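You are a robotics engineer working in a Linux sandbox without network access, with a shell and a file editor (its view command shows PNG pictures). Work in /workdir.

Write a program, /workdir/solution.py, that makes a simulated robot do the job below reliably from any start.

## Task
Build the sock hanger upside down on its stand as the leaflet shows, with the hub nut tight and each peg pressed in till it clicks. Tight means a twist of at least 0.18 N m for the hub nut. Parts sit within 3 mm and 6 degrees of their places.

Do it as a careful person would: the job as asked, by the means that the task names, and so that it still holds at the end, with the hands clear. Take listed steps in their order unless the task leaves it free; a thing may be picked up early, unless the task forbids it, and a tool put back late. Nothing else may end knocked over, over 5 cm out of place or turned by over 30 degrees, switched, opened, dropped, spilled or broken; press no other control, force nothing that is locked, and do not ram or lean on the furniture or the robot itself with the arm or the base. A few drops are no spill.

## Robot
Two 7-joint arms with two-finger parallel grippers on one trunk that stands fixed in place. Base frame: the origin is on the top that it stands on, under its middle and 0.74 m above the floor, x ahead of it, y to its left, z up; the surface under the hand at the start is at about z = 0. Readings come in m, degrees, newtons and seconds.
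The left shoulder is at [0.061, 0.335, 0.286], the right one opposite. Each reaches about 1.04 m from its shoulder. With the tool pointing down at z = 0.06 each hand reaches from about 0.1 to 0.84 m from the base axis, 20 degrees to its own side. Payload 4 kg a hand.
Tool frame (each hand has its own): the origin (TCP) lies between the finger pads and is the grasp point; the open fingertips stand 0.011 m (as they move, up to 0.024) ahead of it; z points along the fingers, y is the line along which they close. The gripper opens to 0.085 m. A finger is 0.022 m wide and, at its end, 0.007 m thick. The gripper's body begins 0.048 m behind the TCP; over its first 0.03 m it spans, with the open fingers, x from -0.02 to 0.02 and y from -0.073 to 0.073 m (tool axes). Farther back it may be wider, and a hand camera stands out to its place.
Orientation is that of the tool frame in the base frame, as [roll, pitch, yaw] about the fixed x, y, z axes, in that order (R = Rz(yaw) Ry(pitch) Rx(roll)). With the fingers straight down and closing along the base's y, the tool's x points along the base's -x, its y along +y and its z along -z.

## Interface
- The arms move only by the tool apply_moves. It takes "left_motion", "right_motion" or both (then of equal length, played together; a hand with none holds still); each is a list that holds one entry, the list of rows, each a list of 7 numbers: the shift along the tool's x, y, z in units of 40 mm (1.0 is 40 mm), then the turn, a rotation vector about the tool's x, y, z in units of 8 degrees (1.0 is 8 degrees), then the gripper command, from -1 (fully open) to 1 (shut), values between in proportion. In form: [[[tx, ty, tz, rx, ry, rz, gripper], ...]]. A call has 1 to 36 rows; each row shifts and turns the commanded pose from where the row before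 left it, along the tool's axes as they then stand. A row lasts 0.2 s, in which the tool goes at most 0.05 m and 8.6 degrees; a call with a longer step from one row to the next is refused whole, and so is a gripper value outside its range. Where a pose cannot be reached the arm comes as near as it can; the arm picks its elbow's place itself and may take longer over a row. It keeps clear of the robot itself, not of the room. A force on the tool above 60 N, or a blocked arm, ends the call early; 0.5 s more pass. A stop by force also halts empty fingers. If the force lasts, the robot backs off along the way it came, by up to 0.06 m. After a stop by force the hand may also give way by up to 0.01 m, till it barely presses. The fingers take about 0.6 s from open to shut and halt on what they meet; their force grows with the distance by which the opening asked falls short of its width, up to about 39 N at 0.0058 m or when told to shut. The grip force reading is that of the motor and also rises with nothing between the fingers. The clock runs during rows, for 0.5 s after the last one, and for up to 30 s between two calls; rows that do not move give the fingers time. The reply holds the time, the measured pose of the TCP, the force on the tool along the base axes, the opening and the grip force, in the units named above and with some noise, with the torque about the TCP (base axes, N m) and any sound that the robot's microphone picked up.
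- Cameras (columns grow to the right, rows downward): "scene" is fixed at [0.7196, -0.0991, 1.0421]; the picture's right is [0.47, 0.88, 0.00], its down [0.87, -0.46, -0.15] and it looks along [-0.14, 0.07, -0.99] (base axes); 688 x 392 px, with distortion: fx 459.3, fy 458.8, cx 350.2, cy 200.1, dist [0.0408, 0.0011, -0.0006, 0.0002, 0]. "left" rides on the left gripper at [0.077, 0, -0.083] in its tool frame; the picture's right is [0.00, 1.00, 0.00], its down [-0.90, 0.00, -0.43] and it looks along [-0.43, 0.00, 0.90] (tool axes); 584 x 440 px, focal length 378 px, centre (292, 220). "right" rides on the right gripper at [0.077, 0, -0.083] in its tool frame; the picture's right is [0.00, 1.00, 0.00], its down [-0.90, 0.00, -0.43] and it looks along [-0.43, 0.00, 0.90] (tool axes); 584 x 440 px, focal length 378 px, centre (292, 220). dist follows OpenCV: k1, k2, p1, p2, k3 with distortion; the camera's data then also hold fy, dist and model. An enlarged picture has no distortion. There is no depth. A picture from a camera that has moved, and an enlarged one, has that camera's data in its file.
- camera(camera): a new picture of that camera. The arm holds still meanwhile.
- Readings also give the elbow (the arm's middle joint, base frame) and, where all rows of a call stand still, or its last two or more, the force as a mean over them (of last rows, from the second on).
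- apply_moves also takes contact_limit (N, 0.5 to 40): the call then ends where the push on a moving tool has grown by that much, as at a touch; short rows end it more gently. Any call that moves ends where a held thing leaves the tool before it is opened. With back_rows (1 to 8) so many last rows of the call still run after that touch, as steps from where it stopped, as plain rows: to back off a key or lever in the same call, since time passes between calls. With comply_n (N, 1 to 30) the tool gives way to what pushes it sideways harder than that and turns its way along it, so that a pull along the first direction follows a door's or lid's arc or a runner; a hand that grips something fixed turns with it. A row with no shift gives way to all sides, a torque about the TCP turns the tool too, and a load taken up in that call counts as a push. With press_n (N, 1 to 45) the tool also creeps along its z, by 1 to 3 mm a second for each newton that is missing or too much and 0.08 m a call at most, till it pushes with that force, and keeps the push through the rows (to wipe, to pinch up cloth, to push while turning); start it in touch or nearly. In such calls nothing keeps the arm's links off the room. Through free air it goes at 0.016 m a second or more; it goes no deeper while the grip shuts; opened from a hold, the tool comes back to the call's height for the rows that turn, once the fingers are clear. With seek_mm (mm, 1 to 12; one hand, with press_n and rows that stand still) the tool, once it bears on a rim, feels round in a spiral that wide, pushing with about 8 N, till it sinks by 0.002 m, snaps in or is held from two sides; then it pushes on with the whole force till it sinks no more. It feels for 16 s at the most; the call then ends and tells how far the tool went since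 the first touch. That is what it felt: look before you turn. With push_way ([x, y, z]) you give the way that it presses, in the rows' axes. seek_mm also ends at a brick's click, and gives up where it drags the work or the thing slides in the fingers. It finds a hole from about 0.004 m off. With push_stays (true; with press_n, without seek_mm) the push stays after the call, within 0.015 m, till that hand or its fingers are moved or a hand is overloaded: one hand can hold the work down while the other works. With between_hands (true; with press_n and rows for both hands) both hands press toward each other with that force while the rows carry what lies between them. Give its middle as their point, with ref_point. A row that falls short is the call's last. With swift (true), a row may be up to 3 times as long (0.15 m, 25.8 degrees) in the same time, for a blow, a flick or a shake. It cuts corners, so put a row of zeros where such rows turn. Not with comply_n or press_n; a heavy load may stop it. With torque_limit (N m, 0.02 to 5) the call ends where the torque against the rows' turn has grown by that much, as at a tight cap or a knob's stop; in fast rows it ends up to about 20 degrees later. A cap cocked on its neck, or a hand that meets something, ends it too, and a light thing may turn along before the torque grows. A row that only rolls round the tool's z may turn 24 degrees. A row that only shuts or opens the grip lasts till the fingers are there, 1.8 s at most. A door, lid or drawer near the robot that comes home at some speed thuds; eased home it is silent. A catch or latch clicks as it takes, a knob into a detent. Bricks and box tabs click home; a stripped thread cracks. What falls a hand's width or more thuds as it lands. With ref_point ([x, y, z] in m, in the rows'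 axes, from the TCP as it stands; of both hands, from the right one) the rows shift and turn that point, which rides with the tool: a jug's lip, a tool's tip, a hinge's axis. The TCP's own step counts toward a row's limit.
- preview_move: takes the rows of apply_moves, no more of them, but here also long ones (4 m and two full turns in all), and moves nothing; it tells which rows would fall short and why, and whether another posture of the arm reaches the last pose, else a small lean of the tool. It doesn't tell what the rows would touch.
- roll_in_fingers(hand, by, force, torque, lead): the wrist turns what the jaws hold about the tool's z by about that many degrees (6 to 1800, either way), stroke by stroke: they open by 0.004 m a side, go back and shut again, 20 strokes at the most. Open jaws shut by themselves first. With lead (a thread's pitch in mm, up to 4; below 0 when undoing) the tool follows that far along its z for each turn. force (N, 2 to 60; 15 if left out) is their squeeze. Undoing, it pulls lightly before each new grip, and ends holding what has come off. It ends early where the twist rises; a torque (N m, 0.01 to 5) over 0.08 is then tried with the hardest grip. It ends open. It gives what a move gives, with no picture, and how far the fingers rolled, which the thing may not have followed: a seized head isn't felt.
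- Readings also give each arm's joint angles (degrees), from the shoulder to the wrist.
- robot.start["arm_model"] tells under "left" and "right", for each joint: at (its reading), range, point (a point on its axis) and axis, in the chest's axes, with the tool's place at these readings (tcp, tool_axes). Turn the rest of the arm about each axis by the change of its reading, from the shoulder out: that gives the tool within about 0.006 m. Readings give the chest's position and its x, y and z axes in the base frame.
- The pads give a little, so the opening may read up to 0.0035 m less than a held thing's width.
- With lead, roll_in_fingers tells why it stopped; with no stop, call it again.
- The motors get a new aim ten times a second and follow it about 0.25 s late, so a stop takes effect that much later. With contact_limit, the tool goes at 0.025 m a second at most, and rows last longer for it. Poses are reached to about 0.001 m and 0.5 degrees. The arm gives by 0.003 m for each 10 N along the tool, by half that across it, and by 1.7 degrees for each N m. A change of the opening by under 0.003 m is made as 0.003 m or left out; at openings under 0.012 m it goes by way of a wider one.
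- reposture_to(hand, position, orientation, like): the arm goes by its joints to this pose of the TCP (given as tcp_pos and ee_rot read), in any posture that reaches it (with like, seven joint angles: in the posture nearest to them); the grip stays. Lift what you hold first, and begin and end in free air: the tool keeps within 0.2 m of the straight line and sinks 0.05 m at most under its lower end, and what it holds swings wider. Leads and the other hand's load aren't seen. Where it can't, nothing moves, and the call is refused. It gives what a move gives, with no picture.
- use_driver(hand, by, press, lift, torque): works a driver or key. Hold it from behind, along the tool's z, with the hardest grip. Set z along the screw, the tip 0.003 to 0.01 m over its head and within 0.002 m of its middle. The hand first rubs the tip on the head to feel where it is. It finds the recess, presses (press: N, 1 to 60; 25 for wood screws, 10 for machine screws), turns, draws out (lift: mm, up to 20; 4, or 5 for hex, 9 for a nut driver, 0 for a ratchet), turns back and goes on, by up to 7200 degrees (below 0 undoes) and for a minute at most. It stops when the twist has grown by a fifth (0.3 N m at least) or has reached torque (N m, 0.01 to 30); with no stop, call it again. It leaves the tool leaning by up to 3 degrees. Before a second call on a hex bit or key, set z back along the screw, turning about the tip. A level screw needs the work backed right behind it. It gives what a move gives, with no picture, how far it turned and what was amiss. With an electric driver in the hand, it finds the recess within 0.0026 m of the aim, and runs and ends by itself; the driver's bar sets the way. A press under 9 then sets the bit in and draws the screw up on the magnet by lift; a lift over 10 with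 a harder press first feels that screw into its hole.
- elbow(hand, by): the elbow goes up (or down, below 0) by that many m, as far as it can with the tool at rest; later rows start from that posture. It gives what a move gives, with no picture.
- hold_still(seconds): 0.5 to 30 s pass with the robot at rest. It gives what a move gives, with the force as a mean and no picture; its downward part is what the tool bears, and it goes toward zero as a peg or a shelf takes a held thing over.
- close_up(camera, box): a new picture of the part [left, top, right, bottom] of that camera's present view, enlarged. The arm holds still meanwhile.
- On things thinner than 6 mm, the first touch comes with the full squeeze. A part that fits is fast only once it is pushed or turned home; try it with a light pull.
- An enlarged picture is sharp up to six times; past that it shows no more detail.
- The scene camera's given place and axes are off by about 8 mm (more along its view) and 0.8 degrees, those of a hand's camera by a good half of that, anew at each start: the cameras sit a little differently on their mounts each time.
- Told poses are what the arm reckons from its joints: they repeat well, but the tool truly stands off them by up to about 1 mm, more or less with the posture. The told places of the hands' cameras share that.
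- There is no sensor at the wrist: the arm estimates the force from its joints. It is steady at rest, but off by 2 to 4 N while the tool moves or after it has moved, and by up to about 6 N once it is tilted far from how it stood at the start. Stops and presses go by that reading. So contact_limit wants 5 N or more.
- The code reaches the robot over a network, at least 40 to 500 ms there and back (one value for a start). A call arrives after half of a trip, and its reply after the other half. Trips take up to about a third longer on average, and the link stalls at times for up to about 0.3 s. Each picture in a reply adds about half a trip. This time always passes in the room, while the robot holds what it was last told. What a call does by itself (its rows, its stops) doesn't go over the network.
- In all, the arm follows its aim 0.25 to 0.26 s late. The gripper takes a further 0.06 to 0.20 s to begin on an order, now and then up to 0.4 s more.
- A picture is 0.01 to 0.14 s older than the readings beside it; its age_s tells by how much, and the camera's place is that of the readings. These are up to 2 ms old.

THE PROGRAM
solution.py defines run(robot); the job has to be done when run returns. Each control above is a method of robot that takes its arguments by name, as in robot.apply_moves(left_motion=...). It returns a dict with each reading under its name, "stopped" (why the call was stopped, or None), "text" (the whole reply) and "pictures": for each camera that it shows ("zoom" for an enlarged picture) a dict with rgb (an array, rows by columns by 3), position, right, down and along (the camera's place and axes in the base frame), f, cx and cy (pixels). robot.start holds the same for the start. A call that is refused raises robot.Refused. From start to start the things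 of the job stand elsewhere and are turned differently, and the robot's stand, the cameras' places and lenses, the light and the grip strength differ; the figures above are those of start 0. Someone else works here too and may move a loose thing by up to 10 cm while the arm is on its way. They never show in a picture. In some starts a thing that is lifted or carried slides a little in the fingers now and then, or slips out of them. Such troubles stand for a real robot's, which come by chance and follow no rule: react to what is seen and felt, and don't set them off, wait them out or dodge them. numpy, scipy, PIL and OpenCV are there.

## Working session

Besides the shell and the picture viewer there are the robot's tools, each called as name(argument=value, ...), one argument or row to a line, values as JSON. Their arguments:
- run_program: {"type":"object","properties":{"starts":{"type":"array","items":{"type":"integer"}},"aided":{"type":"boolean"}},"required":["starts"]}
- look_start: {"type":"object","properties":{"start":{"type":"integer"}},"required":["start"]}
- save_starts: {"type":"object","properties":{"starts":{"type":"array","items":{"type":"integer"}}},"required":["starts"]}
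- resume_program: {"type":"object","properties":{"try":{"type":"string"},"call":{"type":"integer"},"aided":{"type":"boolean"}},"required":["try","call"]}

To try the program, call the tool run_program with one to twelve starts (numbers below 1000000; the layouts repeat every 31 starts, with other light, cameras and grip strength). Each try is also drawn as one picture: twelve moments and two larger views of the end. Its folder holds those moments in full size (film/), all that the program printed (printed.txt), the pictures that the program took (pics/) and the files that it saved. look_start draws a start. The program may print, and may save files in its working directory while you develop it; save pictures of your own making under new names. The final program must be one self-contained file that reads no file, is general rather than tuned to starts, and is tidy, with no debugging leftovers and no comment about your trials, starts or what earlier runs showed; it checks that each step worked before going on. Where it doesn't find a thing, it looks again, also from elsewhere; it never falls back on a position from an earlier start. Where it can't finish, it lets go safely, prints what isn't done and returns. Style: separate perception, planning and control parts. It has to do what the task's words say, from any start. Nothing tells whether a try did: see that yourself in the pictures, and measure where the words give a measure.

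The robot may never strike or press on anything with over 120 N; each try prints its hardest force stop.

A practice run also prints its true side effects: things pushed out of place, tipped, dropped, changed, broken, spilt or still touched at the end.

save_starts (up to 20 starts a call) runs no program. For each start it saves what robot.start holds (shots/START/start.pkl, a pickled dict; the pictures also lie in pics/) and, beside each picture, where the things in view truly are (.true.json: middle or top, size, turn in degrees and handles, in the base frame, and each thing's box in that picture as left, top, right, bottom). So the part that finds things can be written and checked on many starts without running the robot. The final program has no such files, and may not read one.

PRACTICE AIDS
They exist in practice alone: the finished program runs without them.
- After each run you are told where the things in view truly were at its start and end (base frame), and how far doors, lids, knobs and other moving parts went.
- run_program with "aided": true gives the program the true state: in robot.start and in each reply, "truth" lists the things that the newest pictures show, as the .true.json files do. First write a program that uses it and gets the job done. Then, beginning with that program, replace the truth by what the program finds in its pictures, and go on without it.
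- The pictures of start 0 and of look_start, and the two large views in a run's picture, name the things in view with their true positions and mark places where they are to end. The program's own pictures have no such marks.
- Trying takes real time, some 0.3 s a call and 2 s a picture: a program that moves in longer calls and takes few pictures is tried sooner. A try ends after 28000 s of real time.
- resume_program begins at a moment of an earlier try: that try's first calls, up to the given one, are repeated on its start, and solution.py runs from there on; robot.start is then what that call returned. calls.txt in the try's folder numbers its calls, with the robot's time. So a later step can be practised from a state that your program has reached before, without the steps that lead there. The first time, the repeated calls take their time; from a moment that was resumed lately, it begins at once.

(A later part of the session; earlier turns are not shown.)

```bash
cd /workdir; cat src/d_planning.py
```

```text
# =============================================================================
# Planning
# =============================================================================

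STANDOFF = 28 * MM
RELEASE, RECEIVE = 14 * MM, 18 * MM
HIGH = 0.36


@dataclass
class Bench:
    """What is known of the table: where things stand, what lies loose and what is fitted."""

    board: np.ndarray
    leaflet: np.ndarray
    hub: np.ndarray
    loose: list = field(default_factory=list)
    fitted: dict = field(default_factory=dict)

    def ground(self):
        return GROUND.at(self.board)

    def screens(self):
        """What stands up from the table and may hide a part."""
        return [STAND.at(self.board), EASEL.at(self.leaflet)]

    def fixed(self):
        return Solid.union([self.ground(), TRUNK] + self.screens() + self.fitted_solids())

    def obstacles(self, but=None):
        return Solid.union([self.fixed()] + [part.solid() for part in self.loose if part is not but])

    def seat(self, kind, index):
        if kind in PEG_HOLES:
            return peg_seat(self.fitted[ARM, index].pose, kind)
        return seat_on(self.hub, kind, index)

    def hanger_yaw(self):
        """How far the hub is turned from its stand, counterclockwise."""
        return wrap(yaw_of(self.hub[:3, 0]) - yaw_of((self.board @ HUB_ON_BOARD)[:3, 0]), 90)

    def hub_slack(self):
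        """How far the hub can still turn the way that the nut is tightened."""
        return self.hanger_yaw() + HUB_PLAY

    def lacking(self, kind):
        return kind.count - sum(part.kind is kind for part in self.fitted.values())

    def fitted_solids(self, but=()):
        return [part.solid() for part in self.fitted.values() if part.kind not in but and part not in but]

    def move_board(self, change):
        self.board = change @ self.board
        for part in self.loose:
            part.pose = change @ part.pose

    def move_hanger(self, change):
        self.hub = change @ self.hub
        for part in self.fitted.values():
            part.pose = change @ part.pose

    def move_arms(self, places):
        """Takes the fastened arms, by their numbers, to the given places; the rest of the hanger follows."""
        changes = [inverse(self.hub) @ place @ inverse(self.fitted[ARM, index].pose) @ self.hub
                   for index, place in places.items()]
        self.move_hanger(self.hub @ twist(np.mean([untwist(change) for change in changes], axis=0)) @ inverse(self.hub))
        for index, place in places.items():
            change = place @ inverse(self.fitted[ARM, index].pose)
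            for kind in (ARM, *PEG_HOLES):
                if (kind, index) in self.fitted:
                    self.fitted[kind, index].pose = change @ self.fitted[kind, index].pose

    def note(self, view, found):
        """Takes the parts found in a view in place of those that it should have shown."""
        screens = self.screens() + self.fitted_solids()

        def in_full_view(part):
            points = apply(part.level_frame(), np.outer((-0.4, 0, 0.4), (part.kind.footprint[0], 0, 0)))
            return view.shows(points, screens).all() and angle_between(view.eye - points[1], UP) < 45

        kept = [part for part in self.loose if not in_full_view(part)]
        new = [part for part in found if in_full_view(part) or not any(
            old.kind is part.kind and spacing_on_plan(old.pose, part.pose) < 40 * MM for old in kept)]
        self.loose = [part for part in kept + new if self.lacking(part.kind)]


class Reach:
    """Where one arm can bring its tool with the elbow up, and how its last joint then stands."""

    def __init__(self, start, side):
        model, chest = start["arm_model"][side], pose(start["chest position"], np.transpose(start["chest axes"]))
        self.zeros, self.points = np.array(model["at"]), apply(chest, model["point"])
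        self.axes = unit(model["axis"]) @ chest[:3, :3].T
        self.tool_zero = chest @ pose(model["tcp"], np.transpose(model["tool_axes"]))
        self.shoulder = self.points[1]
        links = np.diff([*self.points[[1, 3, 5]], self.tool_zero[:3, 3]], axis=0)
        self.upper, self.fore, self.hand = np.linalg.norm(links, axis=1)
        wrist_axis, roll_axis = self.axes[5:] @ self.tool_zero[:3, :3]
        self.roll_sense = np.sign(roll_axis[2])
        self.roll_zero = self.zeros[6] + self.roll_sense * yaw_of(wrist_axis)

    def tool_at(self, joints):
        """The tool's pose at the given joint angles."""
        moved = SAME
        for point, axis, by in zip(self.points, self.axes, joints - self.zeros):
            moved = moved @ twist([*point, *axis * by]) @ pose(-point)
        return moved @ self.tool_zero

    def joints_at(self, tool):
        """Places of the elbow and the wrist."""
        wrist = tool[:3, 3] - self.hand * tool[:3, 2]
        span, way = np.linalg.norm(wrist - self.shoulder), unit(wrist - self.shoulder)
        along = (span ** 2 + self.upper ** 2 - self.fore ** 2) / (2 * span)
        rise = np.sqrt(max(self.upper ** 2 - along ** 2, 0.0))
        return self.shoulder + along * way + rise * unit(UP - way * way[2]), wrist

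    def strain(self, tool):
        """0 for an easy pose, up to 1 at the limit of the arm or where the wrist would flip over."""
        elbow, wrist = self.joints_at(tool)
        span = np.linalg.norm(wrist - self.shoulder) / (self.upper + self.fore)
        bend = angle_between(wrist - elbow, tool[:3, 2])
        wring = angle_between(np.cross(elbow - self.shoulder, wrist - elbow), np.cross(wrist - elbow, tool[:3, 2]))
        return float(ramp(np.array([span, span, bend, bend, wring]),
                          np.array([0.86, 0.48, 95, 35, 95]), np.array([0.98, 0.37, 115, 12, 125])).max())

    def roll(self, tool):
        elbow, wrist = self.joints_at(tool)
        return wrap(self.roll_zero - self.roll_sense * yaw_of(np.cross(wrist - elbow, tool[:3, 2]) @ tool[:3, :3]))

    def effort(self, tool, roll_now):
        """A cost for going to a pose: its strain, the way to roll and a last joint near its limit."""
        strain, roll = self.strain(tool), self.roll(tool)
        return np.inf if strain >= 1 else 2 * strain + abs(roll - roll_now) / 180 + 1.5 * ramp(abs(roll), 140, 175)

    def extra_roll(self, start, goal, roll_now):
        """A whole turn, if the last joint cannot take the short way round from start to goal; else 0."""
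        rolls = [self.roll(tool) for tool in [start] + glide(start, goal)]
        roll = roll_now + wrap(np.diff(rolls)).sum()
        return -360 * self.roll_sense * round((roll - rolls[-1]) / 360) * (abs(roll) > 168)


def glide(start, goal, extra_roll=0.0, step=48 * MM, most_turn=8.4):
    """Poses, one for each row, on the straight way from start to goal."""
    swing = unit(np.cross(start[:3, 2], goal[:3, 2])) * angle_between(start[:3, 2], goal[:3, 2])
    roll = yaw_of(goal[:3, 0] @ (twist([0, 0, 0, *swing]) @ start)[:3, :3]) + extra_roll
    count = int(np.ceil(max(distance(start, goal) / step, np.hypot(np.linalg.norm(swing), roll) / most_turn, 1)))
    return [pose(start[:3, 3] + share * (goal - start)[:3, 3],
                 (twist([0, 0, 0, *swing * share]) @ start @ turn("z", roll * share))[:3, :3])
            for share in np.arange(1, count + 1) / count]


def at_height(tool, height):
    return shift(z=max(height - tool[2, 3], 0.0)) @ tool


def plan_route(start, goal, body, obstacles, reach, roll_now):
    """Poses from start to goal that keep the body (given in the tool's frame) off the obstacles.

    The way is straight if it can be; else it backs out, crosses at some height and comes in again.
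    """
    def clearance(tool):
        return obstacles.near(tool[:3, 3], 0.4).gap(body.at(tool))

    at_start, at_goal = clearance(start), clearance(goal)

    def shortfall(tool):
        wanted = min(18 * MM, at_start + 0.15 * distance(tool, start), at_goal + 0.15 * distance(tool, goal))
        return max(wanted - 1.5 * MM - clearance(tool), 5 * MM * (reach.strain(tool) >= 1), 0.0)

    options, extra_roll = [], reach.extra_roll(start, goal, roll_now)
    for out, back, height in itertools.product((0, 0.05, 0.11), (0, 0.05, 0.11), (-1, 0, 0.16, 0.2, 0.25, 0.31, HIGH)):
        first, last = start @ shift(z=-out), goal @ shift(z=-back)
        height = height if height < 0 else max(height, first[2, 3], last[2, 3])
        corners = [start, first, at_height(first, height), at_height(last, height), last, goal]
        options.append([leg for leg in zip(corners, corners[1:], (0, 0, extra_roll, 0, 0))
                        if leg[2] or not np.allclose(leg[0], leg[1], atol=1e-5)])
    best, least = [], np.inf
    for legs in sorted(options, key=lambda legs: sum(distance(a, b) + 0.03 for a, b, _ in legs)):
        worst = 0.0
        for tool in (tool for leg in legs for tool in glide(*leg, step=24 * MM)):
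            worst = max(worst, shortfall(tool))
            if worst >= least:
                break
        if worst < least:
            best, least = legs, worst
        if least == 0:
            break
    return [tool for leg in best for tool in glide(*leg) + [leg[1]]] or [goal]


def plan_look(spot, yaws, reach, roll_now, bench, rise=0.12):
    """A tool pose from which the hand camera sees a spot, or None. The first yaws are preferred."""
    obstacles = bench.obstacles()
    screens = Solid.union(bench.screens() + bench.fitted_solids())
    around = spot + np.array([(0, 0, 0)] + [0.025 * heading(yaw) for yaw in range(0, 360, 60)])
    toward_shoulder = unit((reach.shoulder - spot) * [1, 1, 0])
    options = []
    for (rank, yaw), higher, lean in itertools.product(enumerate(yaws), (0, 0.04, 0.08, 0.13), (0, 20)):
        way = unit(-UP - np.tan(np.radians(lean)) * toward_shoulder)
        tool = frame(spot - way * (rise + higher), way, heading(yaw))
        hidden = screens.hides(around, (tool @ CAMERA_ON_TOOL)[:3, 3]).mean()
        options.append((reach.effort(tool, roll_now) + 0.7 * (rank // 2) + 15 * higher + lean / 15 + 4 * hidden, tool))
    return next((tool for cost, tool in sorted(options, key=lambda option: option[0])
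                 if cost < np.inf and obstacles.gap(gripper(FULL_OPENING).at(tool)) > 15 * MM), None)


# ----- Grasps -----

@dataclass
class Grasp:
    tool: np.ndarray
    opening: float
    load: Load
    difficulty: float


def grip_sites(part):
    """Where the jaws may be laid on a part: a frame (z into it, y across it), the width, a cost."""
    place = part.pose
    if part.kind is NUT:
        site, width = (tool_down((0, 0, 9 * MM), 0), NUT.width) if place[2, 2] > 0 else (shift(z=2 * MM), 58 * MM)
        return [(place @ site @ turn("z", yaw), width, 0.0) for yaw in range(0, 180, 30)]
    length, usual_top, other_top = (0, 2, 1) if part.kind is ARM else (2, 0, 1)
    top = usual_top if abs(place[2, usual_top]) > abs(place[2, other_top]) else other_top
    middle = frame(place[:3, 3], -np.sign(place[2, top]) * place[:3, top], place[:3, length])
    if part.kind is ARM:
        width = ARM.width if top == usual_top else 12 * MM
        return [(middle @ shift(x=x * MM, z=-1 * MM), width, abs(x) / 30)
                for x in (0, 12, -12, 26, -26, 40, -40, 54, -54)]
    width = part.kind.width if top == usual_top else PEG_WEDGE
    across = [(middle @ shift(x=x * MM), width, abs(x - 7) / 15) for x in (7, 3, 10, -4, -12, -20, -28)]
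    lengthwise = [(middle @ turn("z", 90) @ shift(x=x * MM), 2 * PEG_HALF_LENGTH, 5 + abs(x) / 6)
                  for x in (0, 4, -4, 7, -7)]
    by_the_collar = (middle @ shift(x=27 * MM), 16.5 * MM, 3.0)
    return across + lengthwise + [by_the_collar]


def is_ready(load):
    """Whether a part is held so that it can be fitted."""
    most_shift, most_tilt = load.kind.leeway
    offsets = [load.in_hand @ grip for grip in load.kind.grips]
    return any(np.hypot(*offset[:2, 3]) <= most_shift and abs(offset[2, 3]) <= most_shift + 3 * MM
               and angle_between(offset[:3, 2], UP) <= most_tilt and abs(offset[1, 2]) < 0.12 and offset[0, 0] > 0.8
               for offset in offsets)


def taking_poses(load):
    """Poses, in the holding tool's frame, from which the other hand can take the load ready to be fitted."""
    holder = Solid.union([gripper(load.width), gripper(load.width + RELEASE)])
    taker = Solid.union([gripper(load.kind.width), gripper(load.kind.width + RECEIVE)])
    options = []
    for tool in (load.in_hand @ grip for grip in load.kind.grips):
        if (angle_between(tool[:3, 2], UP) > 50 and all(angle(tool, option) > 1 for option in options)
                and holder.gap(taker.at(tool)) > 0.5 * MM):
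            options.append(tool)
    return options


def detour_cost(load):
    """What a hold costs in further handling."""
    if is_ready(load):
        return 0.0
    if taking_poses(load):
        return 0.0 if load.kind in PEG_HOLES else 6.0
    return 9.0


def shallowness(width, depth, lean):
    """A cost for fingertips that pass a part's middle by only depth (mm). A peg's sloping faces need a deep hold."""
    if width == PEG_WEDGE:
        return 0.3 * (4.5 - depth + width / MM / 2 * np.sin(np.radians(abs(lean)))) ** 2
    return (4.5 - depth) ** 2 / 12


def grasp_stances(part, reach, roll_now, failed):
    """Ways to set the fingertips on a part as (cost, tool, part in the tool's frame, width, lean), the best first.

    The tool may pitch about its closing line, and lean across a narrow part. A peg then rolls
    into line with the pads; an arm does not.
    """
    stances = []
    for (site, width, cost), flip, pitch, lean in itertools.product(
            grip_sites(part), (0, 180), (0, 14, -14, 28, -28), (0, 10, -10, 19, -19)):
        if lean and width > ARM.width:
            continue
        tilted = turn("y", pitch) @ shift(z=-fingertip(width))
        stance, as_held = (site @ turn("z", flip) @ turn("x", by) @ tilted for by in (lean, lean * (part.kind is ARM)))
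        cost += abs(pitch) / 14 + abs(lean) / 6 + angle_between(stance[:3, 2], -UP) / 30
        cost += 3 * sum(distance(stance, tool) < 9 * MM and angle(stance, tool) < 8 for tool in failed)
        stances.append((cost + reach.effort(stance, roll_now), stance, inverse(as_held) @ part.pose, width, lean))
    return sorted(stances, key=lambda option: option[0])


def plan_grasp(part, obstacles, reach, roll_now, most_cost, failed=(), for_fitting=True):
    """The best grasp of a loose part that leaves the fingers some room, or None."""
    obstacles = obstacles.near(part.pose[:3, 3], 0.25)
    with_part = Solid.union([obstacles, part.solid()])
    best = None
    for cost, stance, in_hand, width, lean in grasp_stances(part, reach, roll_now, failed):
        if cost >= most_cost:
            break
        if obstacles.gap(gripper(width + 4 * MM).at(shift(z=4 * MM) @ stance @ shift(z=-1.5 * MM))) < 1.2 * MM:
            continue
        detour = detour_cost(Load(part.kind, shift(z=-4 * MM) @ in_hand, width)) if for_fitting else 0.0
        for depth, slack in itertools.product((4.5, 2.5, 0.5, -1.5), (14, 9, 6, 4)):
            total = cost + detour + shallowness(width, depth, lean)
            if total + (5 - min(slack / 2, 5)) ** 2 / 2 >= most_cost:
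                continue
            tool, opening = stance @ shift(z=depth * MM), width + slack * MM
            jaws = gripper(opening)
            room = min(with_part.gap(jaws.at(shift(z=4 * MM) @ tool)) / MM, 5.0)
            total += (5 - room) ** 2 / 2
            if (room >= 1.2 and total < most_cost and obstacles.gap(gripper(width).at(tool)) > 0.5 * MM
                    and all(with_part.gap(jaws.at(tool @ shift(z=-back * MM))) > 0.5 * MM for back in (0, 15, 35, 60))):
                load = Load(part.kind, shift(z=-depth * MM) @ in_hand, width)
                best, most_cost = Grasp(tool, opening, load, total - detour), total
    return best


def beyond_board(point, board):
    """How far a point lies outside the board's outline; below 0 inside."""
    return float((np.abs(apply(inverse(board), point))[:2] - SLAB.max(axis=0)[:2]).max())


def clearing_pulls(part, bench):
    """Level shifts that the fixed things allow a part, those that leave it freest first."""
    middle, solid = part.pose[:3, 3], part.solid()
    fixed, obstacles = bench.fixed().near(middle, 0.25), bench.obstacles(but=part).near(middle, 0.25)
    sides = obstacles.some(obstacles.corners[..., 2].max(axis=1) > solid.corners[..., 2].min() + 5 * MM)
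    snug = min(fixed.gap(solid.at(shift(z=3 * MM))), 0.0) - 0.5 * MM
    pulls = []
    for yaw, length in itertools.product(range(0, 360, 15), (14, 30, 50, 75, 100)):
        pull = bench.board[:3, :3] @ heading(yaw) * length * MM
        outside = beyond_board(middle + pull, bench.board)
        if (outside < max(22 * MM, beyond_board(middle, bench.board)) and all(
                fixed.gap(solid.at(pose(pull * share + 3 * MM * UP))) > snug for share in (0.15, 0.3, 0.5, 0.75, 1))):
            freedom = min(sides.gap(solid.at(pose(pull))), 50 * MM) / MM
            pulls.append((length / 8 - freedom + 25 * ramp(outside, -25 * MM, 10 * MM), pull))
    return [pull for _, pull in sorted(pulls, key=lambda option: option[0])]


def finger_rests(part, board, reach, roll_now):
    """Yields tool poses in which the shut fingers rest on top of a part, the easiest first."""
    level, solid, fingers = part.level_frame(), part.solid(), gripper(0).some(slice(2))
    options = []
    for side, lean, roll in itertools.product(range(0, 360, 45), (0, 15, 30, 45), range(0, 360, 45)):
        tool = flat_pose(level[:3, 3] + 30 * MM * UP, yaw_of(board[:3, 0]) + side) @ turn("y", lean)
        tool = tool @ tool_down((0, 0, fingertip(0)), roll)
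        cost = reach.effort(tool, roll_now) + lean / 10
        if cost < np.inf and (lean or not side):
            lowest_edge = -np.sign(tool[2, :2].round(3)) * (11 * MM, 7 * MM)
            options += [(cost + 6 * abs(along) + 2 * (1 - share),
                         pose(level[:3, 0] * along * part.kind.footprint[0]) @ tool @ shift(*-share * lowest_edge))
                        for along in (0, 0.17, -0.17, 0.33, -0.33) for share in ((1, 0, -0.6) if lean else (1,))]
    for _, tool in sorted(options, key=lambda option: option[0]):
        for _ in range(4):
            tool = shift(z=-solid.gap(fingers.at(tool))) @ tool
        if solid.gap(fingers.at(shift(z=-3 * MM) @ tool)) < -2 * MM:
            yield tool


def plan_drag(part, bench, reach, roll_now):
    """Where to set the shut fingers on a hemmed-in part, and the shift that draws it clear; or None."""
    fixed = bench.fixed().near(part.pose[:3, 3], 0.35)

    def is_clear(*tools):
        return all(fixed.gap(gripper(0).at(tool)) > 2.5 * MM for tool in tools)

    tools = list(itertools.islice((tool for tool in finger_rests(part, bench.board, reach, roll_now)
                                   if is_clear(tool, shift(z=5 * MM) @ tool, tool @ shift(z=-STANDOFF))), 40))
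    return next(((tool, pull) for pull in clearing_pulls(part, bench)[:24] for tool in tools
                 if is_clear(*(pose(pull * share) @ tool for share in (1, 0.6, 0.3, 0.1)))), None)


def plan_put_aside(load, here, bench, reach, roll_now, next_reaches):
    """A tool pose that lays the load on a free spot of the board, where one of next_reaches gets it; or None."""
    obstacles = Solid.union([bench.obstacles(), HANGER.at(bench.board @ HUB_ON_BOARD)])
    sides = obstacles.some(obstacles.corners[..., 2].max(axis=1) > bench.board[2, 3] + BOARD_TOP + 4 * MM)
    hold = min((turn("x", over) @ lie @ inverse(load.in_hand) for over in (0, 180) for lie in load.kind.lies),
               key=lambda tool: round(tool[2, 2], 3))
    if angle_between(hold[:3, 2], -UP) > 45:
        # A part that is held end on is set down aslant, so that it comes to lie flat.
        holds = [tool_down((0, 0, 0), 0) @ turn("y", by) @ shift(*-load.in_hand[:3, 3]) for by in (-45, 45)]
        hold = min(holds, key=lambda tool: np.ptp(load.kind.solid.at(tool @ load.in_hand).corners[..., 2])
                   - 0.005 * tool[2, 0])
    solid = load.kind.solid.at(hold @ load.in_hand)
    rise = BOARD_TOP - solid.corners[..., 2].min()
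    grid = itertools.product(np.arange(-0.3, 0.31, 0.02), np.arange(-0.12, 0.121, 0.02), [rise])
    spots = apply(bench.board, list(grid))
    options = []
    for spot in spots[sides.ranges(spots).min(axis=0) > 18 * MM]:
        next_strain = min(other.strain(tool_down(spot, 0)) for other in next_reaches)
        spot_cost = (2 * next_strain + 20 * (next_strain > 0.9) + 20 * spacing_on_plan(pose(spot), here)
                     + 4 * ramp(beyond_board(spot, bench.board), -75 * MM, -25 * MM) ** 2)
        for place in (flat_pose(spot, yaw) for yaw in range(0, 360, 45)):
            effort = reach.effort(place @ hold, roll_now)
            if effort < np.inf:
                crowding = ramp(sides.near(spot, 0.12).gap(solid.at(place)), 50 * MM, 0)
                options.append((spot_cost + effort + 8 * crowding, place @ hold))
    jaws = gripper(min(load.width + RELEASE, FULL_OPENING))
    return next((tool for _, tool in sorted(options, key=lambda option: option[0])
                 if all(sides.gap(jaws.at(tool @ shift(z=-back))) > 6 * MM for back in (0, 0.03, 0.06))), None)


def plan_handover(load, giver, taker, giver_roll, taker_roll, here, bench):
    """The giver's tool pose and the taker's relative to it, low over the board; or None.

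    The two tools form a V, each on the side of its own shoulder.
    """
    obstacles = bench.obstacles()
    giving = Solid.union([gripper(load.width + RELEASE), load.kind.solid.at(load.in_hand)])
    taking = gripper(load.kind.width + RECEIVE)
    options = []
    for other in taking_poses(load):
        vee = frame(load.in_hand[:3, 3], unit(UP + other[:3, 2] + [1e-3, 0, 0]), UP - other[:3, 2])
        for along, height, swing in itertools.product(
                (-0.22, -0.11, 0, 0.11, 0.22), (0.1, 0.15, 0.2, 0.25), (0, 25, -25)):
            place = tool_down(apply(bench.board, (along, 0, height)), yaw_of(taker.shoulder - giver.shoulder) + swing)
            tool = place @ inverse(vee)
            cost = giver.effort(tool, giver_roll) + taker.effort(tool @ other, taker_roll)
            options.append((cost + 8 * height + 4 * spacing_on_plan(place, here) + abs(swing) / 40, tool, other))
    return next(((tool, other) for cost, tool, other in sorted(options, key=lambda option: option[0])
                 if cost < np.inf and all(obstacles.gap(body.at(place @ shift(z=-back))) > 20 * MM for back in (0, 0.07)
                                          for body, place in ((giving, tool), (taking, tool @ other)))), None)
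```

```bash
cd /workdir; cat src/e_control.py
```

```text
# =============================================================================
# Control
# =============================================================================

class Mishap(Exception):
    """A step went wrong in a way that another attempt may mend."""


class Lost(Mishap):
    """The hanger may no longer be where it was thought to be."""


class UpsideDown(Exception):
    """A peg sinks home without a click: its arm, whose faces look alike, lies the wrong way up."""

    def __init__(self, index):
        super().__init__(f"arm {index + 1} lies upside down")
        self.index = index


class Unfinished(Exception):
    """The job cannot be finished."""


class Link:
    """The robot's controls and its newest readings."""

    def __init__(self, robot):
        self.robot, self.readings, self.sounds = robot, dict(robot.start), ""

    def call(self, control, **arguments):
        try:
            reply = getattr(self.robot, control)(**arguments)
        except self.robot.Refused as refusal:
            raise Mishap(f"{control} was refused: {refusal}") from refusal
        self.readings.update(reply)
        self.sounds += str(reply.get("heard") or "")
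        return reply

    def heard_click(self):
        """Whether something has clicked home since this was last asked."""
        sounds, self.sounds = self.sounds, ""
        return "snap" in sounds or "click" in sounds


class Hand:
    """One arm with its gripper and camera. aim is the pose that it was last told to take."""

    ROW_SHIFT, ROW_TURN, MOST_ROWS = 40 * MM, 8.0, 36
    GIVE = 0.55 * MM  # for each newton
    REST_POSTURE = (0, 12, 0, 82, 0, 86, 0)

    def __init__(self, link, side):
        self.link, self.side = link, side
        self.reach = Reach(link.robot.start, side)
        self.lens = View(link.robot.start["pictures"][side])
        self.correction = SAME
        self.aim, self.opening, self.load = self.tool, self.gap, None

    def reading(self, name):
        return self.link.readings[f"{self.side}_{name}"]

    @property
    def tool(self):
        axes = Rotation.from_euler("xyz", self.reading("ee_rot"), degrees=True).as_matrix()
        return pose(self.reading("tcp_pos"), axes)

    @property
    def gap(self):
        return min(self.reading("finger_gap"), FULL_OPENING)

    @property
    def joints(self):
        return self.reading("joint angles")

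    @property
    def roll(self):
        return self.joints[6]

    def easiest(self, tools):
        """Of several tool poses, the one that this arm takes most easily."""
        return min(tools, key=lambda tool: self.reach.effort(tool, self.roll))

    def held(self):
        return Part(self.load.kind, self.tool @ self.load.in_hand)

    def body(self):
        """The gripper and its load, in the tool's frame."""
        if self.load:
            return Solid.union([gripper(self.load.width), self.load.kind.solid.at(self.load.in_hand)])
        return Solid.union([gripper(self.gap), gripper(self.opening)])

    # ----- Pictures -----

    def view(self):
        return View(self.link.call("camera", camera=self.side)["pictures"][self.side], self.correction, self.gap)

    def zoom(self, points, margin=12 * MM):
        """An enlarged picture that holds the points."""
        local = apply(inverse(self.tool @ CAMERA_ON_TOOL @ self.correction), np.reshape(points, (-1, 3)))
        pixels, size = self.lens.pixels(local), np.array(self.lens.tones.shape[1::-1])
        spans = np.ptp(pixels, axis=0) + 2 * margin * self.lens.focal / max(local[:, 2].min(), 0.05)
        half = size / 2 * np.clip((spans / size).max(), 1 / 5, 1)
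        middle = np.clip((pixels.min(axis=0) + pixels.max(axis=0)) / 2, half, size - half)
        frame_box = [int(value) for value in (*(middle - half), *(middle + half))]
        picture = self.link.call("close_up", camera=self.side, box=frame_box)["pictures"]["zoom"]
        return View(picture, self.correction, self.gap)

    # ----- Motion -----

    def play(self, poses, **options):
        """Runs the tool through the poses, one row each. Returns why it stopped early, or None."""
        scale = [self.ROW_SHIFT] * 3 + [self.ROW_TURN] * 3
        rows = [[*(untwist(inverse(before) @ after) / scale).tolist(), float(1 - 2 * self.opening / FULL_OPENING)]
                for before, after in zip([self.aim] + poses, poses)]
        for first in range(0, len(rows), self.MOST_ROWS):
            last = min(first + self.MOST_ROWS, len(rows))
            stopped = self.link.call("apply_moves", **{f"{self.side}_motion": [rows[first:last]]}, **options)["stopped"]
            self.aim = self.tool if stopped else poses[last - 1]
            if self.load and self.gap < 3 * MM:
                raise Mishap(f"the {self.load.kind.name} slipped out of the {self.side} hand")
            if stopped:
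                return stopped
        return None

    def is_at(self, goal, most_shift=2.5 * MM, most_turn=1.5):
        return distance(self.tool, goal) < most_shift and angle(self.tool, goal) < most_turn

    def slide(self, goal, exact=False):
        """A short straight move through free air. A hand that meets something goes back."""
        start = self.aim
        for _ in range(3 if exact else 2):
            self.play(glide(self.aim, goal) + [goal])
            if self.is_at(goal, 0.6 * MM, 0.8) if exact else self.is_at(goal):
                return
            if not self.is_at(goal, 1.5 * MM) and np.linalg.norm(self.reading("ft_force")) > 10:
                self.play(glide(self.aim, start) + [start])
                raise Lost(f"the {self.side} hand was held up")
            self.aim = self.tool
        if not self.is_at(goal, 5 * MM, 3):
            raise Mishap(f"the {self.side} hand cannot get to its place")

    def travel(self, goal, obstacles, opening=None):
        """A move on a planned route. An arm with a flipped shoulder or wrist, or one that falls short, unwinds."""
        if opening is not None:
            if abs(opening - self.gap) > 3 * MM and obstacles.gap(gripper(opening).at(self.aim)) < 4 * MM:
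                self.slide(self.aim @ shift(z=-50 * MM))
            self.opening = opening
        for attempt in range(4):
            if attempt == 2 or self.joints[1] < -10 or self.joints[5] < 0:
                self.unwind(obstacles)
            self.play(plan_route(self.aim, goal, self.body(), obstacles, self.reach, self.roll))
            if self.is_at(goal):
                return
            self.aim = self.tool
        raise Mishap(f"the {self.side} hand cannot get to its place")

    def unwind(self, obstacles):
        """Rises, eases the wrist's joints toward their usual angles, then takes the usual posture."""
        reach = self.reach
        off_the_stop = -60 * np.sign(self.roll) * reach.roll_sense * (abs(self.roll) > 150)
        top = at_height(self.aim, HIGH) @ turn("z", off_the_stop)
        self.play(plan_route(self.aim, top, self.body(), obstacles, reach, 0.0))
        for _ in range(16):
            way = np.subtract(self.REST_POSTURE, self.joints) * (0, 0, 0, 0, 1, 1, 1)
            if np.abs(way).max() < 45:
                break
            self.aim = self.tool
            step = inverse(reach.tool_at(self.joints)) @ reach.tool_at(self.joints + way.clip(-25, 25))
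            self.play(glide(self.aim, pose(top[:3, 3], (self.aim @ step)[:3, :3])))
        rest = reach.tool_at(self.REST_POSTURE)
        with suppress(Mishap):
            self.link.call("reposture_to", hand=self.side, position=rest[:3, 3].tolist(), like=list(self.REST_POSTURE),
                           orientation=Rotation.from_matrix(rest[:3, :3]).as_euler("xyz", degrees=True).tolist())
        self.aim = self.tool

    def feel(self, goal, near_enough=2 * MM):
        """Goes toward goal until it touches something. Returns how far it stayed short."""
        way = unit(goal[:3, 3] - self.aim[:3, 3])
        for limit in (6, 7):
            stopped = self.play(glide(self.aim, goal) + [goal], contact_limit=limit)
            short = float((goal - self.tool)[:3, 3] @ way)
            if not stopped or short < near_enough:
                break
        return short

    def press(self, force, way):
        """Pushes along a direction, then eases off. Returns whether something was heard to click home."""
        unloaded = np.array(self.reading("ft_force"))
        self.play([self.aim] * 8, press_n=force, push_way=(way @ self.aim[:3, :3]).tolist())
        for _ in range(3):
            push = float((unloaded - self.reading("ft_force")) @ way)
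            if push < 3:
                break
            self.aim = self.tool
            self.play(glide(self.aim, pose(-way * push * self.GIVE) @ self.aim))
        self.aim = self.tool
        return self.link.heard_click()

    def wipe(self, pull, force):
        """Bears down on what it touches and draws it along."""
        rows = [self.aim] * 7 + glide(self.aim, pose(pull) @ self.aim, step=5 * MM)
        self.play(rows, press_n=force, push_way=(-UP @ self.aim[:3, :3]).tolist())
        self.aim = self.tool

    def turn_against(self, degrees, torque):
        """Turns about the tool's axis until the twist has grown by torque. Returns whether it did."""
        return bool(self.play(glide(self.aim, self.aim @ turn("z", degrees), most_turn=2), torque_limit=torque))

    # ----- Fingers -----

    def screw(self, degrees, torque):
        """Rolls the nut along its thread, stroke by stroke. Returns why it stopped early, or an empty text."""
        reply = self.link.call("roll_in_fingers", hand=self.side, by=degrees, torque=torque,
                               lead=float(np.copysign(THREAD_PITCH_MM, degrees)))
        self.aim, self.opening = self.tool, self.gap
        return reply["stopped"] or ""

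    def set_opening(self, opening):
        self.opening = float(np.clip(opening, 0, FULL_OPENING))
        self.play([self.aim])

    def shut_on(self, width):
        """Shuts the jaws. Returns whether something of about that width is between them."""
        self.set_opening(0)
        return abs(self.gap - width) < 3.5 * MM + 0.1 * width

    def release(self):
        self.load = None
        self.set_opening(self.gap + RELEASE)
```

```bash
cd /workdir; sed -n 1,470p src/f_job.py
```

```text
# =============================================================================
# The job
# =============================================================================

PARKING = (0.45, 0.42, 0.33)
UNSEEN = Solid([box(-2000, 2000, -2000, 2000, -50, 275)])
NUT_TORQUE = 0.4
PEG_FORCES = (36, 44)
ARM_PROBES_MM = ((0, 0), (0, 1), (0, -1), (1.2, 0), (-1.2, 0))
PEG_PROBES_MM = ((0, 0), (-1.5, 0), (1.5, 0), (0, 1.4), (0, -1.4), (3, 0), (-3, 0))
HOVER = {ARM: 30 * MM, NUT: 85 * MM, YELLOW_PEG: 32 * MM, RED_PEG: 32 * MM}
# Where to look for a part: places on the board, and the yaws that the tool may have there.
BAYS = [(*50 * MM * heading(yaw)[:2], [yaw]) for yaw in range(0, 360, 90)]
OPEN_GROUND = [(x, y, range(0, 360, 45)) for x in (0, -0.24, -0.4, 0.24, 0.4) for y in (-0.13, 0.13)]
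SURE = 0.5
"""The least share of its edges that a part must show to count as found."""


class Job:
    def __init__(self, robot):
        self.link = Link(robot)
        self.hands = [Hand(self.link, side) for side in ("left", "right")]
        self.bench, self.boards = None, {}
        self.failed_grasps, self.setbacks = [], deque(maxlen=7)
        self.next_hands = self.hands
        self.first_arms, self.doubts = [], [0.0] * ARM.count
        self.nut_tight, self.unclicked, self.pegs_upright = False, set(), False

    def build(self):
        self.persist(self.find_the_bench)
        for hand in self.hands:
            self.persist(self.calibrate, hand, attempts=3)
        self.persist(self.clear_the_stand, attempts=14)
        for _ in range(5):
            try:
                return self.assemble()
            except UpsideDown as finding:
                print(f"Undoing the nut: {finding}.")
                self.persist(self.take_nut_off)
                self.persist(self.turn_arm_over, finding.index)
        raise Unfinished("the pegs do not click into one of the arms")

    def assemble(self):
        """The steps of the leaflet. The arms that may have tumbled over get their pegs first."""
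        self.persist(self.turn_hub_to_its_stop)
        for _ in range(5):
            self.fit_all(ARM, range(ARM.count))
            if self.persist(self.check_the_arms):
                break
        if self.bench.lacking(ARM):
            raise Unfinished("the arms do not stay on their pins")
        self.fit_all(NUT, [0])
        self.persist(self.tighten_nut)
        self.persist(self.straighten)
        self.persist(self.clear_the_stand, attempts=14)
        for _ in range(3):
            for kind in PEG_HOLES:
                self.fit_all(kind, sorted(range(kind.count), key=lambda index: -self.doubts[index]))
            self.pegs_upright = self.persist(self.check_the_pegs, attempts=3)
            if self.pegs_upright:
                break

    def persist(self, step, *arguments, attempts=8):
        """Runs a step, and after a mishap runs it again with empty hands."""
        last = None
        for _ in range(attempts):
            try:
                self.empty_hands()
                if isinstance(last, Lost):
                    self.take_stock()
                return step(*arguments)
            except Mishap as mishap:
                last = mishap
                print(f"Trying again: {mishap}.")
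        raise Unfinished(str(last))

    def left_to_do(self):
        counts = {kind: self.bench.lacking(kind) if self.bench else kind.count for kind in KINDS}
        return ([f"fit {count} x {kind.name}" for kind, count in counts.items() if count]
                + ["tighten the hub nut"] * (not self.nut_tight)
                + [f"press {kind.name} {index + 1} in till it clicks" for kind, index in self.unclicked]
                + ["see that all pegs stand upright"] * (not self.pegs_upright))

    # ----- The two hands -----

    def partner(self, hand):
        return self.hands[hand is self.hands[0]]

    def obstacles(self):
        return self.bench.obstacles() if self.bench else UNSEEN

    def parking_pose(self, hand):
        place = np.multiply(PARKING, (1, np.sign(hand.reach.shoulder[1]), 1))
        return hand.easiest(tool_down(place, yaw) for yaw in range(0, 360, 10))

    def park(self, hand):
        goal = self.parking_pose(hand)
        if distance(hand.aim, goal) > 0.01:
            other = self.partner(hand)
            hand.travel(goal, Solid.union([self.obstacles(), other.body().at(other.tool)]))

    def hand_for(self, spot):
        """The hand that works most easily over a spot, with the other one out of its way."""
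        hand = min(self.hands, key=lambda hand: np.linalg.norm(hand.reach.shoulder - spot)
                   + 0.3 * np.linalg.norm(hand.aim[:3, 3] - spot))
        self.park(self.partner(hand))
        return hand

    def empty_hands(self):
        for hand in self.hands:
            if hand.load and hand.gap < 3 * MM:
                below = flat_pose([*hand.held().pose[:2, 3], 19 * MM], 0)
                self.bench.loose.append(Part(hand.load.kind, below @ hand.load.kind.lies[0], 0.6))
                hand.release()
        for hand in self.hands:
            if hand.load:
                self.park(self.partner(hand))
                self.put_aside(hand)

    def set_down(self, hand):
        """Lowers a load that is over the board onto whatever is below it and lets go of it there."""
        if hand.load and beyond_board(hand.aim[:3, 3], self.bench.board) < 0:
            hand.feel(shift(z=-hand.aim[2, 3]) @ hand.aim)
            hand.release()
            hand.slide(hand.aim @ shift(z=-STANDOFF))

    def let_go(self):
        """Lays down whatever is held and takes both hands away."""
        self.next_hands = self.hands
        steps = [(self.empty_hands,)] * 2 + list(itertools.product((self.set_down, self.park), self.hands))
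        for step, *arguments in steps:
            try:
                step(*arguments)
            except Mishap as mishap:
                print(f"While letting go: {mishap}.")

    # ----- Finding things -----

    def scene_view(self):
        for hand in self.hands:
            self.park(hand)
        return View(self.link.call("camera", camera="scene")["pictures"]["scene"])

    def find_the_bench(self):
        view = self.scene_view()
        board, score = find_board(view)
        for hand in self.hands:
            if score < SURE:
                hand.travel(tool_down((0.5, 0.4 * hand.reach.shoulder[1], 0.45), 180), UNSEEN)
                view = hand.view()
                board, score = find_board(view)
        if score < SURE:
            raise Mishap("the work board was not found")
        leaflet, _ = find_leaflet(view, board)
        level = flat_pose([*board[:2, 3], 0], yaw_of(board[:3, 0]))
        self.bench = Bench(level, level @ inverse(board) @ leaflet, level @ HUB_ON_BOARD)
        self.note_scene(view, board)
        self.first_arms = [part.pose for part in self.bench.loose
                           if part.kind is ARM and beyond_board(part.pose[:3, 3], level) < 0]

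    def note_scene(self, view, board_as_seen):
        view.pose = self.bench.board @ inverse(board_as_seen) @ view.pose
        self.note(view)

    def note(self, view):
        bench = self.bench
        hidden_by = [EASEL.at(bench.leaflet), HUB.solid.at(bench.hub)]
        bench.note(view, find_parts(view, bench.board, hidden_by, bench.fitted.values()))

    def views_of_the_stand(self, hand, rise, aside):
        """Three views from above, a quarter turn apart, and one aslant."""
        bench = self.bench
        over = bench.hub[:3, 3] + rise * UP
        middle = min(range(0, 360, 10), key=lambda yaw: abs(hand.reach.roll(tool_down(over, yaw)))) + aside
        tools = sorted((tool_down(over, middle + side) for side in (-90, 0, 90)),
                       key=lambda tool: abs(hand.reach.roll(tool) - 90 * np.sign(hand.roll)))
        way = unit(-UP + 0.5 * unit((over - hand.reach.shoulder) * [1, 1, 0]))
        views = []
        for tool in tools + [frame(bench.hub[:3, 3] - (rise + 0.01) * way, way, tools[-1][:3, 0])]:
            hand.travel(tool, bench.obstacles(), FULL_OPENING)
            views.append(hand.view())
        return views

    def calibrate(self, hand):
        """Learns where the stand is and how the hand's camera sits on its mount."""
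        bench = self.bench
        self.park(self.partner(hand))
        for rise, aside in ((0.125, 0), (0.17, 35), (0.1, -35)):
            correction, board, hub, score = calibrate(self.views_of_the_stand(hand, rise, aside), bench.board)
            if score > SURE:
                break
        else:
            raise Mishap(f"the {hand.side} camera did not find the stand")
        change = board @ inverse(bench.board)
        bench.move_board(change)
        bench.leaflet, bench.hub = change @ bench.leaflet, hub
        hand.correction, self.boards[hand] = correction, board

    def take_stock(self):
        """Finds the board and the hanger again, in case they have been pushed. Returns the view of them."""
        bench = self.bench
        hand, view = self.view_of_hanger(0.2)
        rough = search_pose(view, BOARD, self.boards[hand], 30 * MM, 2 * MM, (0, -2, 2), bench.fitted_solids())
        board, score = fit_pose([view], BOARD, rough, (2, 2, 0.5, 0, 0, 1), NEAR, bench.fitted_solids())
        if score > SURE:
            change = board @ inverse(self.boards[hand])
            bench.move_board(change)
            self.boards = {who: change @ place for who, place in self.boards.items()}
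        quarters = wrap(yaw_of(bench.hub[:3, 0]) - yaw_of((bench.board @ HUB_ON_BOARD)[:3, 0])) - bench.hanger_yaw()
        shape, but = (CROSS, [ARM]) if (NUT, 0) in bench.fitted else (HUB, [])
        hub = search_pose(view, shape, bench.board @ HUB_ON_BOARD @ turn("z", quarters), 4 * MM, 1 * MM,
                          range(-6, 7), bench.fitted_solids(but))
        bench.move_hanger(hub @ inverse(bench.hub))
        return view

    def look_at(self, hand, spot, yaws=range(0, 360, 45), rise=0.12):
        bench = self.bench
        tool = plan_look(spot, yaws, hand.reach, hand.roll, bench, rise)
        if tool is None:
            raise Mishap(f"the {hand.side} hand finds no place to look from")
        hand.travel(tool, bench.obstacles(), FULL_OPENING)
        view = hand.view()
        board, score = fit_pose([view], BOARD, self.boards[hand], (1, 1, 0.5, 0, 0, 0.2), FINE, bench.fitted_solids())
        bench.board = board if score > SURE else self.boards[hand]
        self.note(view)
        return view

    def look_over(self, x, y, yaws, rise):
        """Looks at a place on the board, if the hand nearest to it can."""
        bench = self.bench
        spot, yaws = apply(bench.board, (x, y, BOARD_TOP)), np.add(yaws, yaw_of(bench.board[:3, 0]))
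        hand = self.hand_for(spot)
        if plan_look(spot, yaws, hand.reach, hand.roll, bench, rise) is not None:
            self.look_at(hand, spot, yaws, rise)

    def search(self, kind):
        """Looks for a missing part with the scene camera, then close by with the hands' cameras."""
        bench = self.bench
        for rise in (0.16, 0.22, 0.12):
            from_above, view = self.take_stock(), self.scene_view()
            self.note_scene(view, fit_pose([view], BOARD, bench.board, (15, 15, 12, 0.7, 0.7, 1), FAR)[0])
            self.settle_on_top([from_above], kind)
            for lookout in BAYS + OPEN_GROUND:
                if self.candidates(kind):
                    return
                self.look_over(*lookout, rise)
            self.setbacks.clear()
        if not self.candidates(kind):
            raise Unfinished(f"no loose {kind.name} was found")

    def setbacks_at(self, part, hand=None):
        return sum(kind is part.kind and spacing_on_plan(place, part.pose) < 25 * MM and hand in (None, who)
                   for kind, place, who in self.setbacks)

    def candidates(self, kind):
        """The loose parts of a kind, without those that have been gone for too often in vain."""
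        return [part for part in self.bench.loose if part.kind is kind and self.bench.lacking(kind)
                and self.setbacks_at(part) < (6 if part.score > 0.7 else 2)]

    def choose(self, parts, wanted_hands):
        """The easiest of the parts to go for, and the hand to do it."""
        def cost(hand, part):
            spot = part.pose[:3, 3]
            way = unit(-UP + 0.4 * unit((spot - hand.reach.shoulder) * [1, 1, 0]))
            upright, leaning = (hand.reach.strain(frame(spot, z, (1, 0, 0))) for z in (-UP, way))
            return (3 * upright + 30 * (min(upright, leaning) > 0.95) + 4 * (hand not in wanted_hands) - 10 * part.score
                    + 2 * self.setbacks_at(part, hand) + 2 * np.linalg.norm(hand.reach.shoulder - spot))

        hand, part = min(itertools.product(self.hands, parts), key=lambda pair: cost(*pair))
        self.park(self.partner(hand))
        return hand, part

    def home_in(self, hand, part):
        """Looks at a part from close by, following it if it has moved. Returns the view and the place looked at."""
        bench, kind = self.bench, part.kind
        for _ in range(3):
            level = part.level_frame()
            along_first = yaw_of(level[:3, 0]) + np.array([0, 180, 90, 270, 45, 225, 135, 315])
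            view = self.look_at(hand, level[:3, 3], range(0, 360, 45) if kind is NUT else along_first)
            near = sorted((other for other in bench.loose if other.kind is kind and other is not part),
                          key=lambda other: spacing_on_plan(other.pose, level))
            if not near or not 45 * MM < spacing_on_plan(near[0].pose, level) < 0.14 or part in bench.loose:
                break
            part = near[0]
        return view, level

    def inspect(self, hand, part):
        """Locates a part exactly, and with it what lies round it. It may also lie on top of the hanger."""
        bench, kind = self.bench, part.kind
        self.setbacks.append((kind, part.pose, hand))
        view, level = self.home_in(hand, part)
        views = [view, hand.zoom(apply(level, box(-50, 50, -50, 50, 0, 0)), kind.footprint[0] / 5)]
        close = [other for other in bench.loose
                 if spacing_on_plan(other.pose, level) < (other.kind.footprint[0] + kind.footprint[0]) / 2 + 20 * MM]
        bench.loose = [other for other in bench.loose if other not in close]
        found = [other for other in self.settle(views, close) if other.kind is kind]
        if not found and kind is NUT:
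            # White on a pale table is easily overlooked, but its outline cannot be mistaken.
            found = self.settle(views, [Part(NUT, level @ NUT.lies[0])])
        if not found and spacing_on_plan(level, bench.hub) < 0.18:
            found = self.settle_on_top(views, kind)
        if not found:
            raise Mishap(f"the {kind.name} is not where it was seen")
        return min(found, key=lambda other: spacing_on_plan(other.pose, level))

    def settle(self, views, rough_parts):
        """Locates rough parts exactly and enters those that prove real. Returns them."""
        bench, found = self.bench, []
        screens = [STAND.at(bench.board)] + bench.fitted_solids()
        located = [locate(views, rough, bench.fixed(), screens) for rough in rough_parts]
        for part in sorted(located, key=lambda part: -part.score):
            others = [BOARD.solid.at(bench.board)] + bench.fitted_solids() + [other.solid() for other in found]
            if part.score > SURE and all(other.gap(part.solid()) > -5 * MM for other in others):
                found.append(part)
        bench.loose += found
        return found

    def settle_on_top(self, views, kind):
        """Locates and enters the parts of a kind that lie on top of the hanger. Returns them."""
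        bench = self.bench
        rough = find_parts(views[0], bench.board, [], bench.fitted.values(), STAND_TOP + 16 * MM)
        return self.settle(views, [part for part in rough
                                   if part.kind is kind and spacing_on_plan(part.pose, bench.hub) < 0.14])

    # ----- Handling -----

    def pick(self, hand, part, for_fitting):
        """Grasps a located part and lifts it. One that is hemmed in is drawn clear instead."""
        bench = self.bench
        obstacles = bench.obstacles(but=part)
        grasp = plan_grasp(part, obstacles, hand.reach, hand.roll, 19, self.failed_grasps, for_fitting)
        if grasp is None or (grasp.difficulty > 10 and self.setbacks_at(part) < 3):
            drag = plan_drag(part, bench, hand.reach, hand.roll)
            if drag:
                self.drag(hand, *drag)
                raise Mishap(f"the {part.kind.name} had to be drawn clear first")
        if grasp is None:
            raise Mishap(f"the {hand.side} hand finds no grasp on the {part.kind.name}")
        tool = self.approach(hand, part, grasp.tool, grasp.opening)
        self.failed_grasps.append(tool)
        short = hand.feel(tool)
        if short > 3.5 * MM or not hand.shut_on(grasp.load.width):
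            hand.set_opening(grasp.opening)
            hand.slide(tool @ shift(z=-STANDOFF))
            raise Mishap(f"the fingers missed the {part.kind.name}")
        self.failed_grasps.pop()
        bench.loose.remove(part)
        hand.load = Load(part.kind, shift(z=short) @ grasp.load.in_hand, grasp.load.width)
        hand.slide(hand.aim @ shift(z=-STANDOFF))

    def approach(self, hand, part, tool, opening):
        """Stops short of a tool pose on a part and looks once more. Returns that pose, corrected."""
        hand.travel(tool @ shift(z=-STANDOFF), self.obstacles(), opening)
        view = hand.zoom(part.solid().corners)
        seen, score = fit_pose([view], part.kind.shape, part.pose, (2, 2, 0.3, 0, 0, 2 * (part.kind is not NUT)), FINE,
                               [STAND.at(self.bench.board)] + self.bench.fitted_solids(), SAME)
        if score < 0.42 or distance(seen, part.pose) > 4 * MM:
            raise Mishap(f"the {part.kind.name} has moved")
        tool, part.pose = seen @ inverse(part.pose) @ tool, seen
        hand.slide(tool @ shift(z=-0.6 * STANDOFF), exact=True)
        return tool

    def drag(self, hand, tool, pull):
        hand.travel(tool @ shift(z=-STANDOFF), self.obstacles(), 0.0)
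        hand.slide(shift(z=5 * MM) @ tool, exact=True)
        if 1.5 * MM < hand.feel(shift(z=-9 * MM) @ tool, 12 * MM) < 13 * MM:
            hand.wipe(pull, 9)
        hand.slide(hand.aim @ shift(z=-STANDOFF))

    def put_aside(self, hand):
        """Lays the load on a free spot, from where it can be grasped anew."""
        bench = self.bench
        next_reaches = [other.reach for other in self.next_hands]
        tool = plan_put_aside(hand.load, hand.aim, bench, hand.reach, hand.roll, next_reaches)
        if tool is None:
            raise Mishap(f"there is no room to lay down the {hand.load.kind.name}")
        hand.travel(shift(z=STANDOFF) @ tool, bench.obstacles())
        hand.feel(shift(z=-12 * MM) @ tool, 16 * MM)
        bench.loose.append(hand.held())
        hand.release()
        hand.slide(hand.aim @ shift(z=-STANDOFF))

    def check_load(self, hand, view):
        load, score = fit_load(view, hand.tool, hand.load)
        if score < 0.45:
            raise Mishap(f"the {load.kind.name} does not sit in the {hand.side} hand as it should")
        hand.load = load

    def hand_over(self, giver, taker):
        bench = self.bench
        plan = plan_handover(giver.load, giver.reach, taker.reach, giver.roll, taker.roll, giver.aim, bench)
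        if plan is None:
            raise Mishap(f"the {giver.load.kind.name} needs another grip")
        tool, planned = plan
        giver.travel(tool, bench.obstacles())
        self.check_load(giver, giver.zoom(giver.held().solid().corners))
        kind, options = giver.load.kind, taking_poses(giver.load)
        if not options or angle(min(options, key=lambda option: angle(option, planned)), planned) > 35:
            raise Mishap(f"the {kind.name} has slid too far to be passed over")
        grip = giver.tool @ min(options, key=lambda option: angle(option, planned))
        obstacles = Solid.union([bench.obstacles(), giver.body().at(giver.tool)])
        taker.travel(grip @ shift(z=-40 * MM), obstacles, kind.width + RECEIVE)
        in_hand, short = inverse(grip) @ giver.held().pose, taker.feel(grip)
        if short > 4 * MM or not taker.shut_on(kind.width):
            taker.set_opening(kind.width + RECEIVE)
            taker.slide(grip @ shift(z=-60 * MM))
            raise Mishap(f"the {taker.side} hand missed the {kind.name}")
        taker.load = Load(kind, shift(z=short) @ in_hand, kind.width)
        giver.release()
        giver.slide(giver.aim @ shift(z=-60 * MM))
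        self.park(giver)

    def fetch(self, kind, index):
        """Returns a hand that holds a part of that kind, ready for its seat."""
        seat = self.bench.seat(kind, index)
        strains = {hand: hand.reach.strain(shift(z=HOVER[kind]) @ seat @ kind.grips[0]) for hand in self.hands}
        fitters = [hand for hand in self.hands if strains[hand] <= max(0.8, min(strains.values()))]
        self.next_hands = [self.partner(hand) for hand in fitters] if kind in PEG_HOLES else fitters
        if not self.candidates(kind):
            self.search(kind)
        hand, part = self.choose(self.candidates(kind), self.next_hands)
        part = self.inspect(hand, part)
        if kind is ARM:
            stray = min((spacing_on_plan(part.pose, place) for place in self.first_arms), default=0.0)
            self.doubts[index] = max(self.doubts[index], stray * (stray > 25 * MM))
        self.pick(hand, part, for_fitting=hand in self.next_hands)
        if is_ready(hand.load) and hand in fitters:
            return hand
        if self.partner(hand) not in fitters:
            raise Mishap(f"the {kind.name} needs another grip")
        self.hand_over(hand, self.partner(hand))
        return self.partner(hand)

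    def is_hemmed_in(self, part, most_cost):
        """Whether the finished hanger would leave no easy grasp of a part."""
        obstacles = Solid.union([self.bench.fixed(), HANGER.at(self.bench.board @ HUB_ON_BOARD)])
        return not any(plan_grasp(part, obstacles, hand.reach, 0.0, most_cost) for hand in self.hands)

    def may_be_hemmed_in(self, part):
        ways = (Part(part.kind, part.level_frame() @ turn("z", end) @ part.kind.lies[0]) for end in (0, 180))
        return spacing_on_plan(part.pose, self.bench.hub) < 0.19 and any(self.is_hemmed_in(way, 3.5) for way in ways)

    def clear_the_stand(self):
        """Moves aside the pegs and the nut that lie close to the stand or hidden between its walls."""
        passed, unseen_bays = [], list(BAYS)
        self.next_hands = self.hands
        while True:
            fresh = [part for kind in (NUT, *PEG_HOLES) for part in self.candidates(kind)
                     if all(spacing_on_plan(part.pose, place) > 12 * MM for place in passed)]
            doubtful = [part for part in fresh if self.may_be_hemmed_in(part)]
            passed += [part.pose for part in fresh if part not in doubtful]
            if doubtful:
                hand, part = self.choose(doubtful, self.hands)
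                part = self.inspect(hand, part)
                if self.is_hemmed_in(part, 5.0):
                    self.pick(hand, part, for_fitting=False)
                    self.put_aside(hand)
                    part = self.bench.loose[-1]
                passed.append(part.pose)
            elif unseen_bays:
                self.look_over(*unseen_bays.pop(), 0.16)
            else:
                return

    # ----- Fitting -----

    def refit_hub(self, view, hidden_by=()):
        """Follows the hub. Seen close to its stop, it is taken to stand there."""
```

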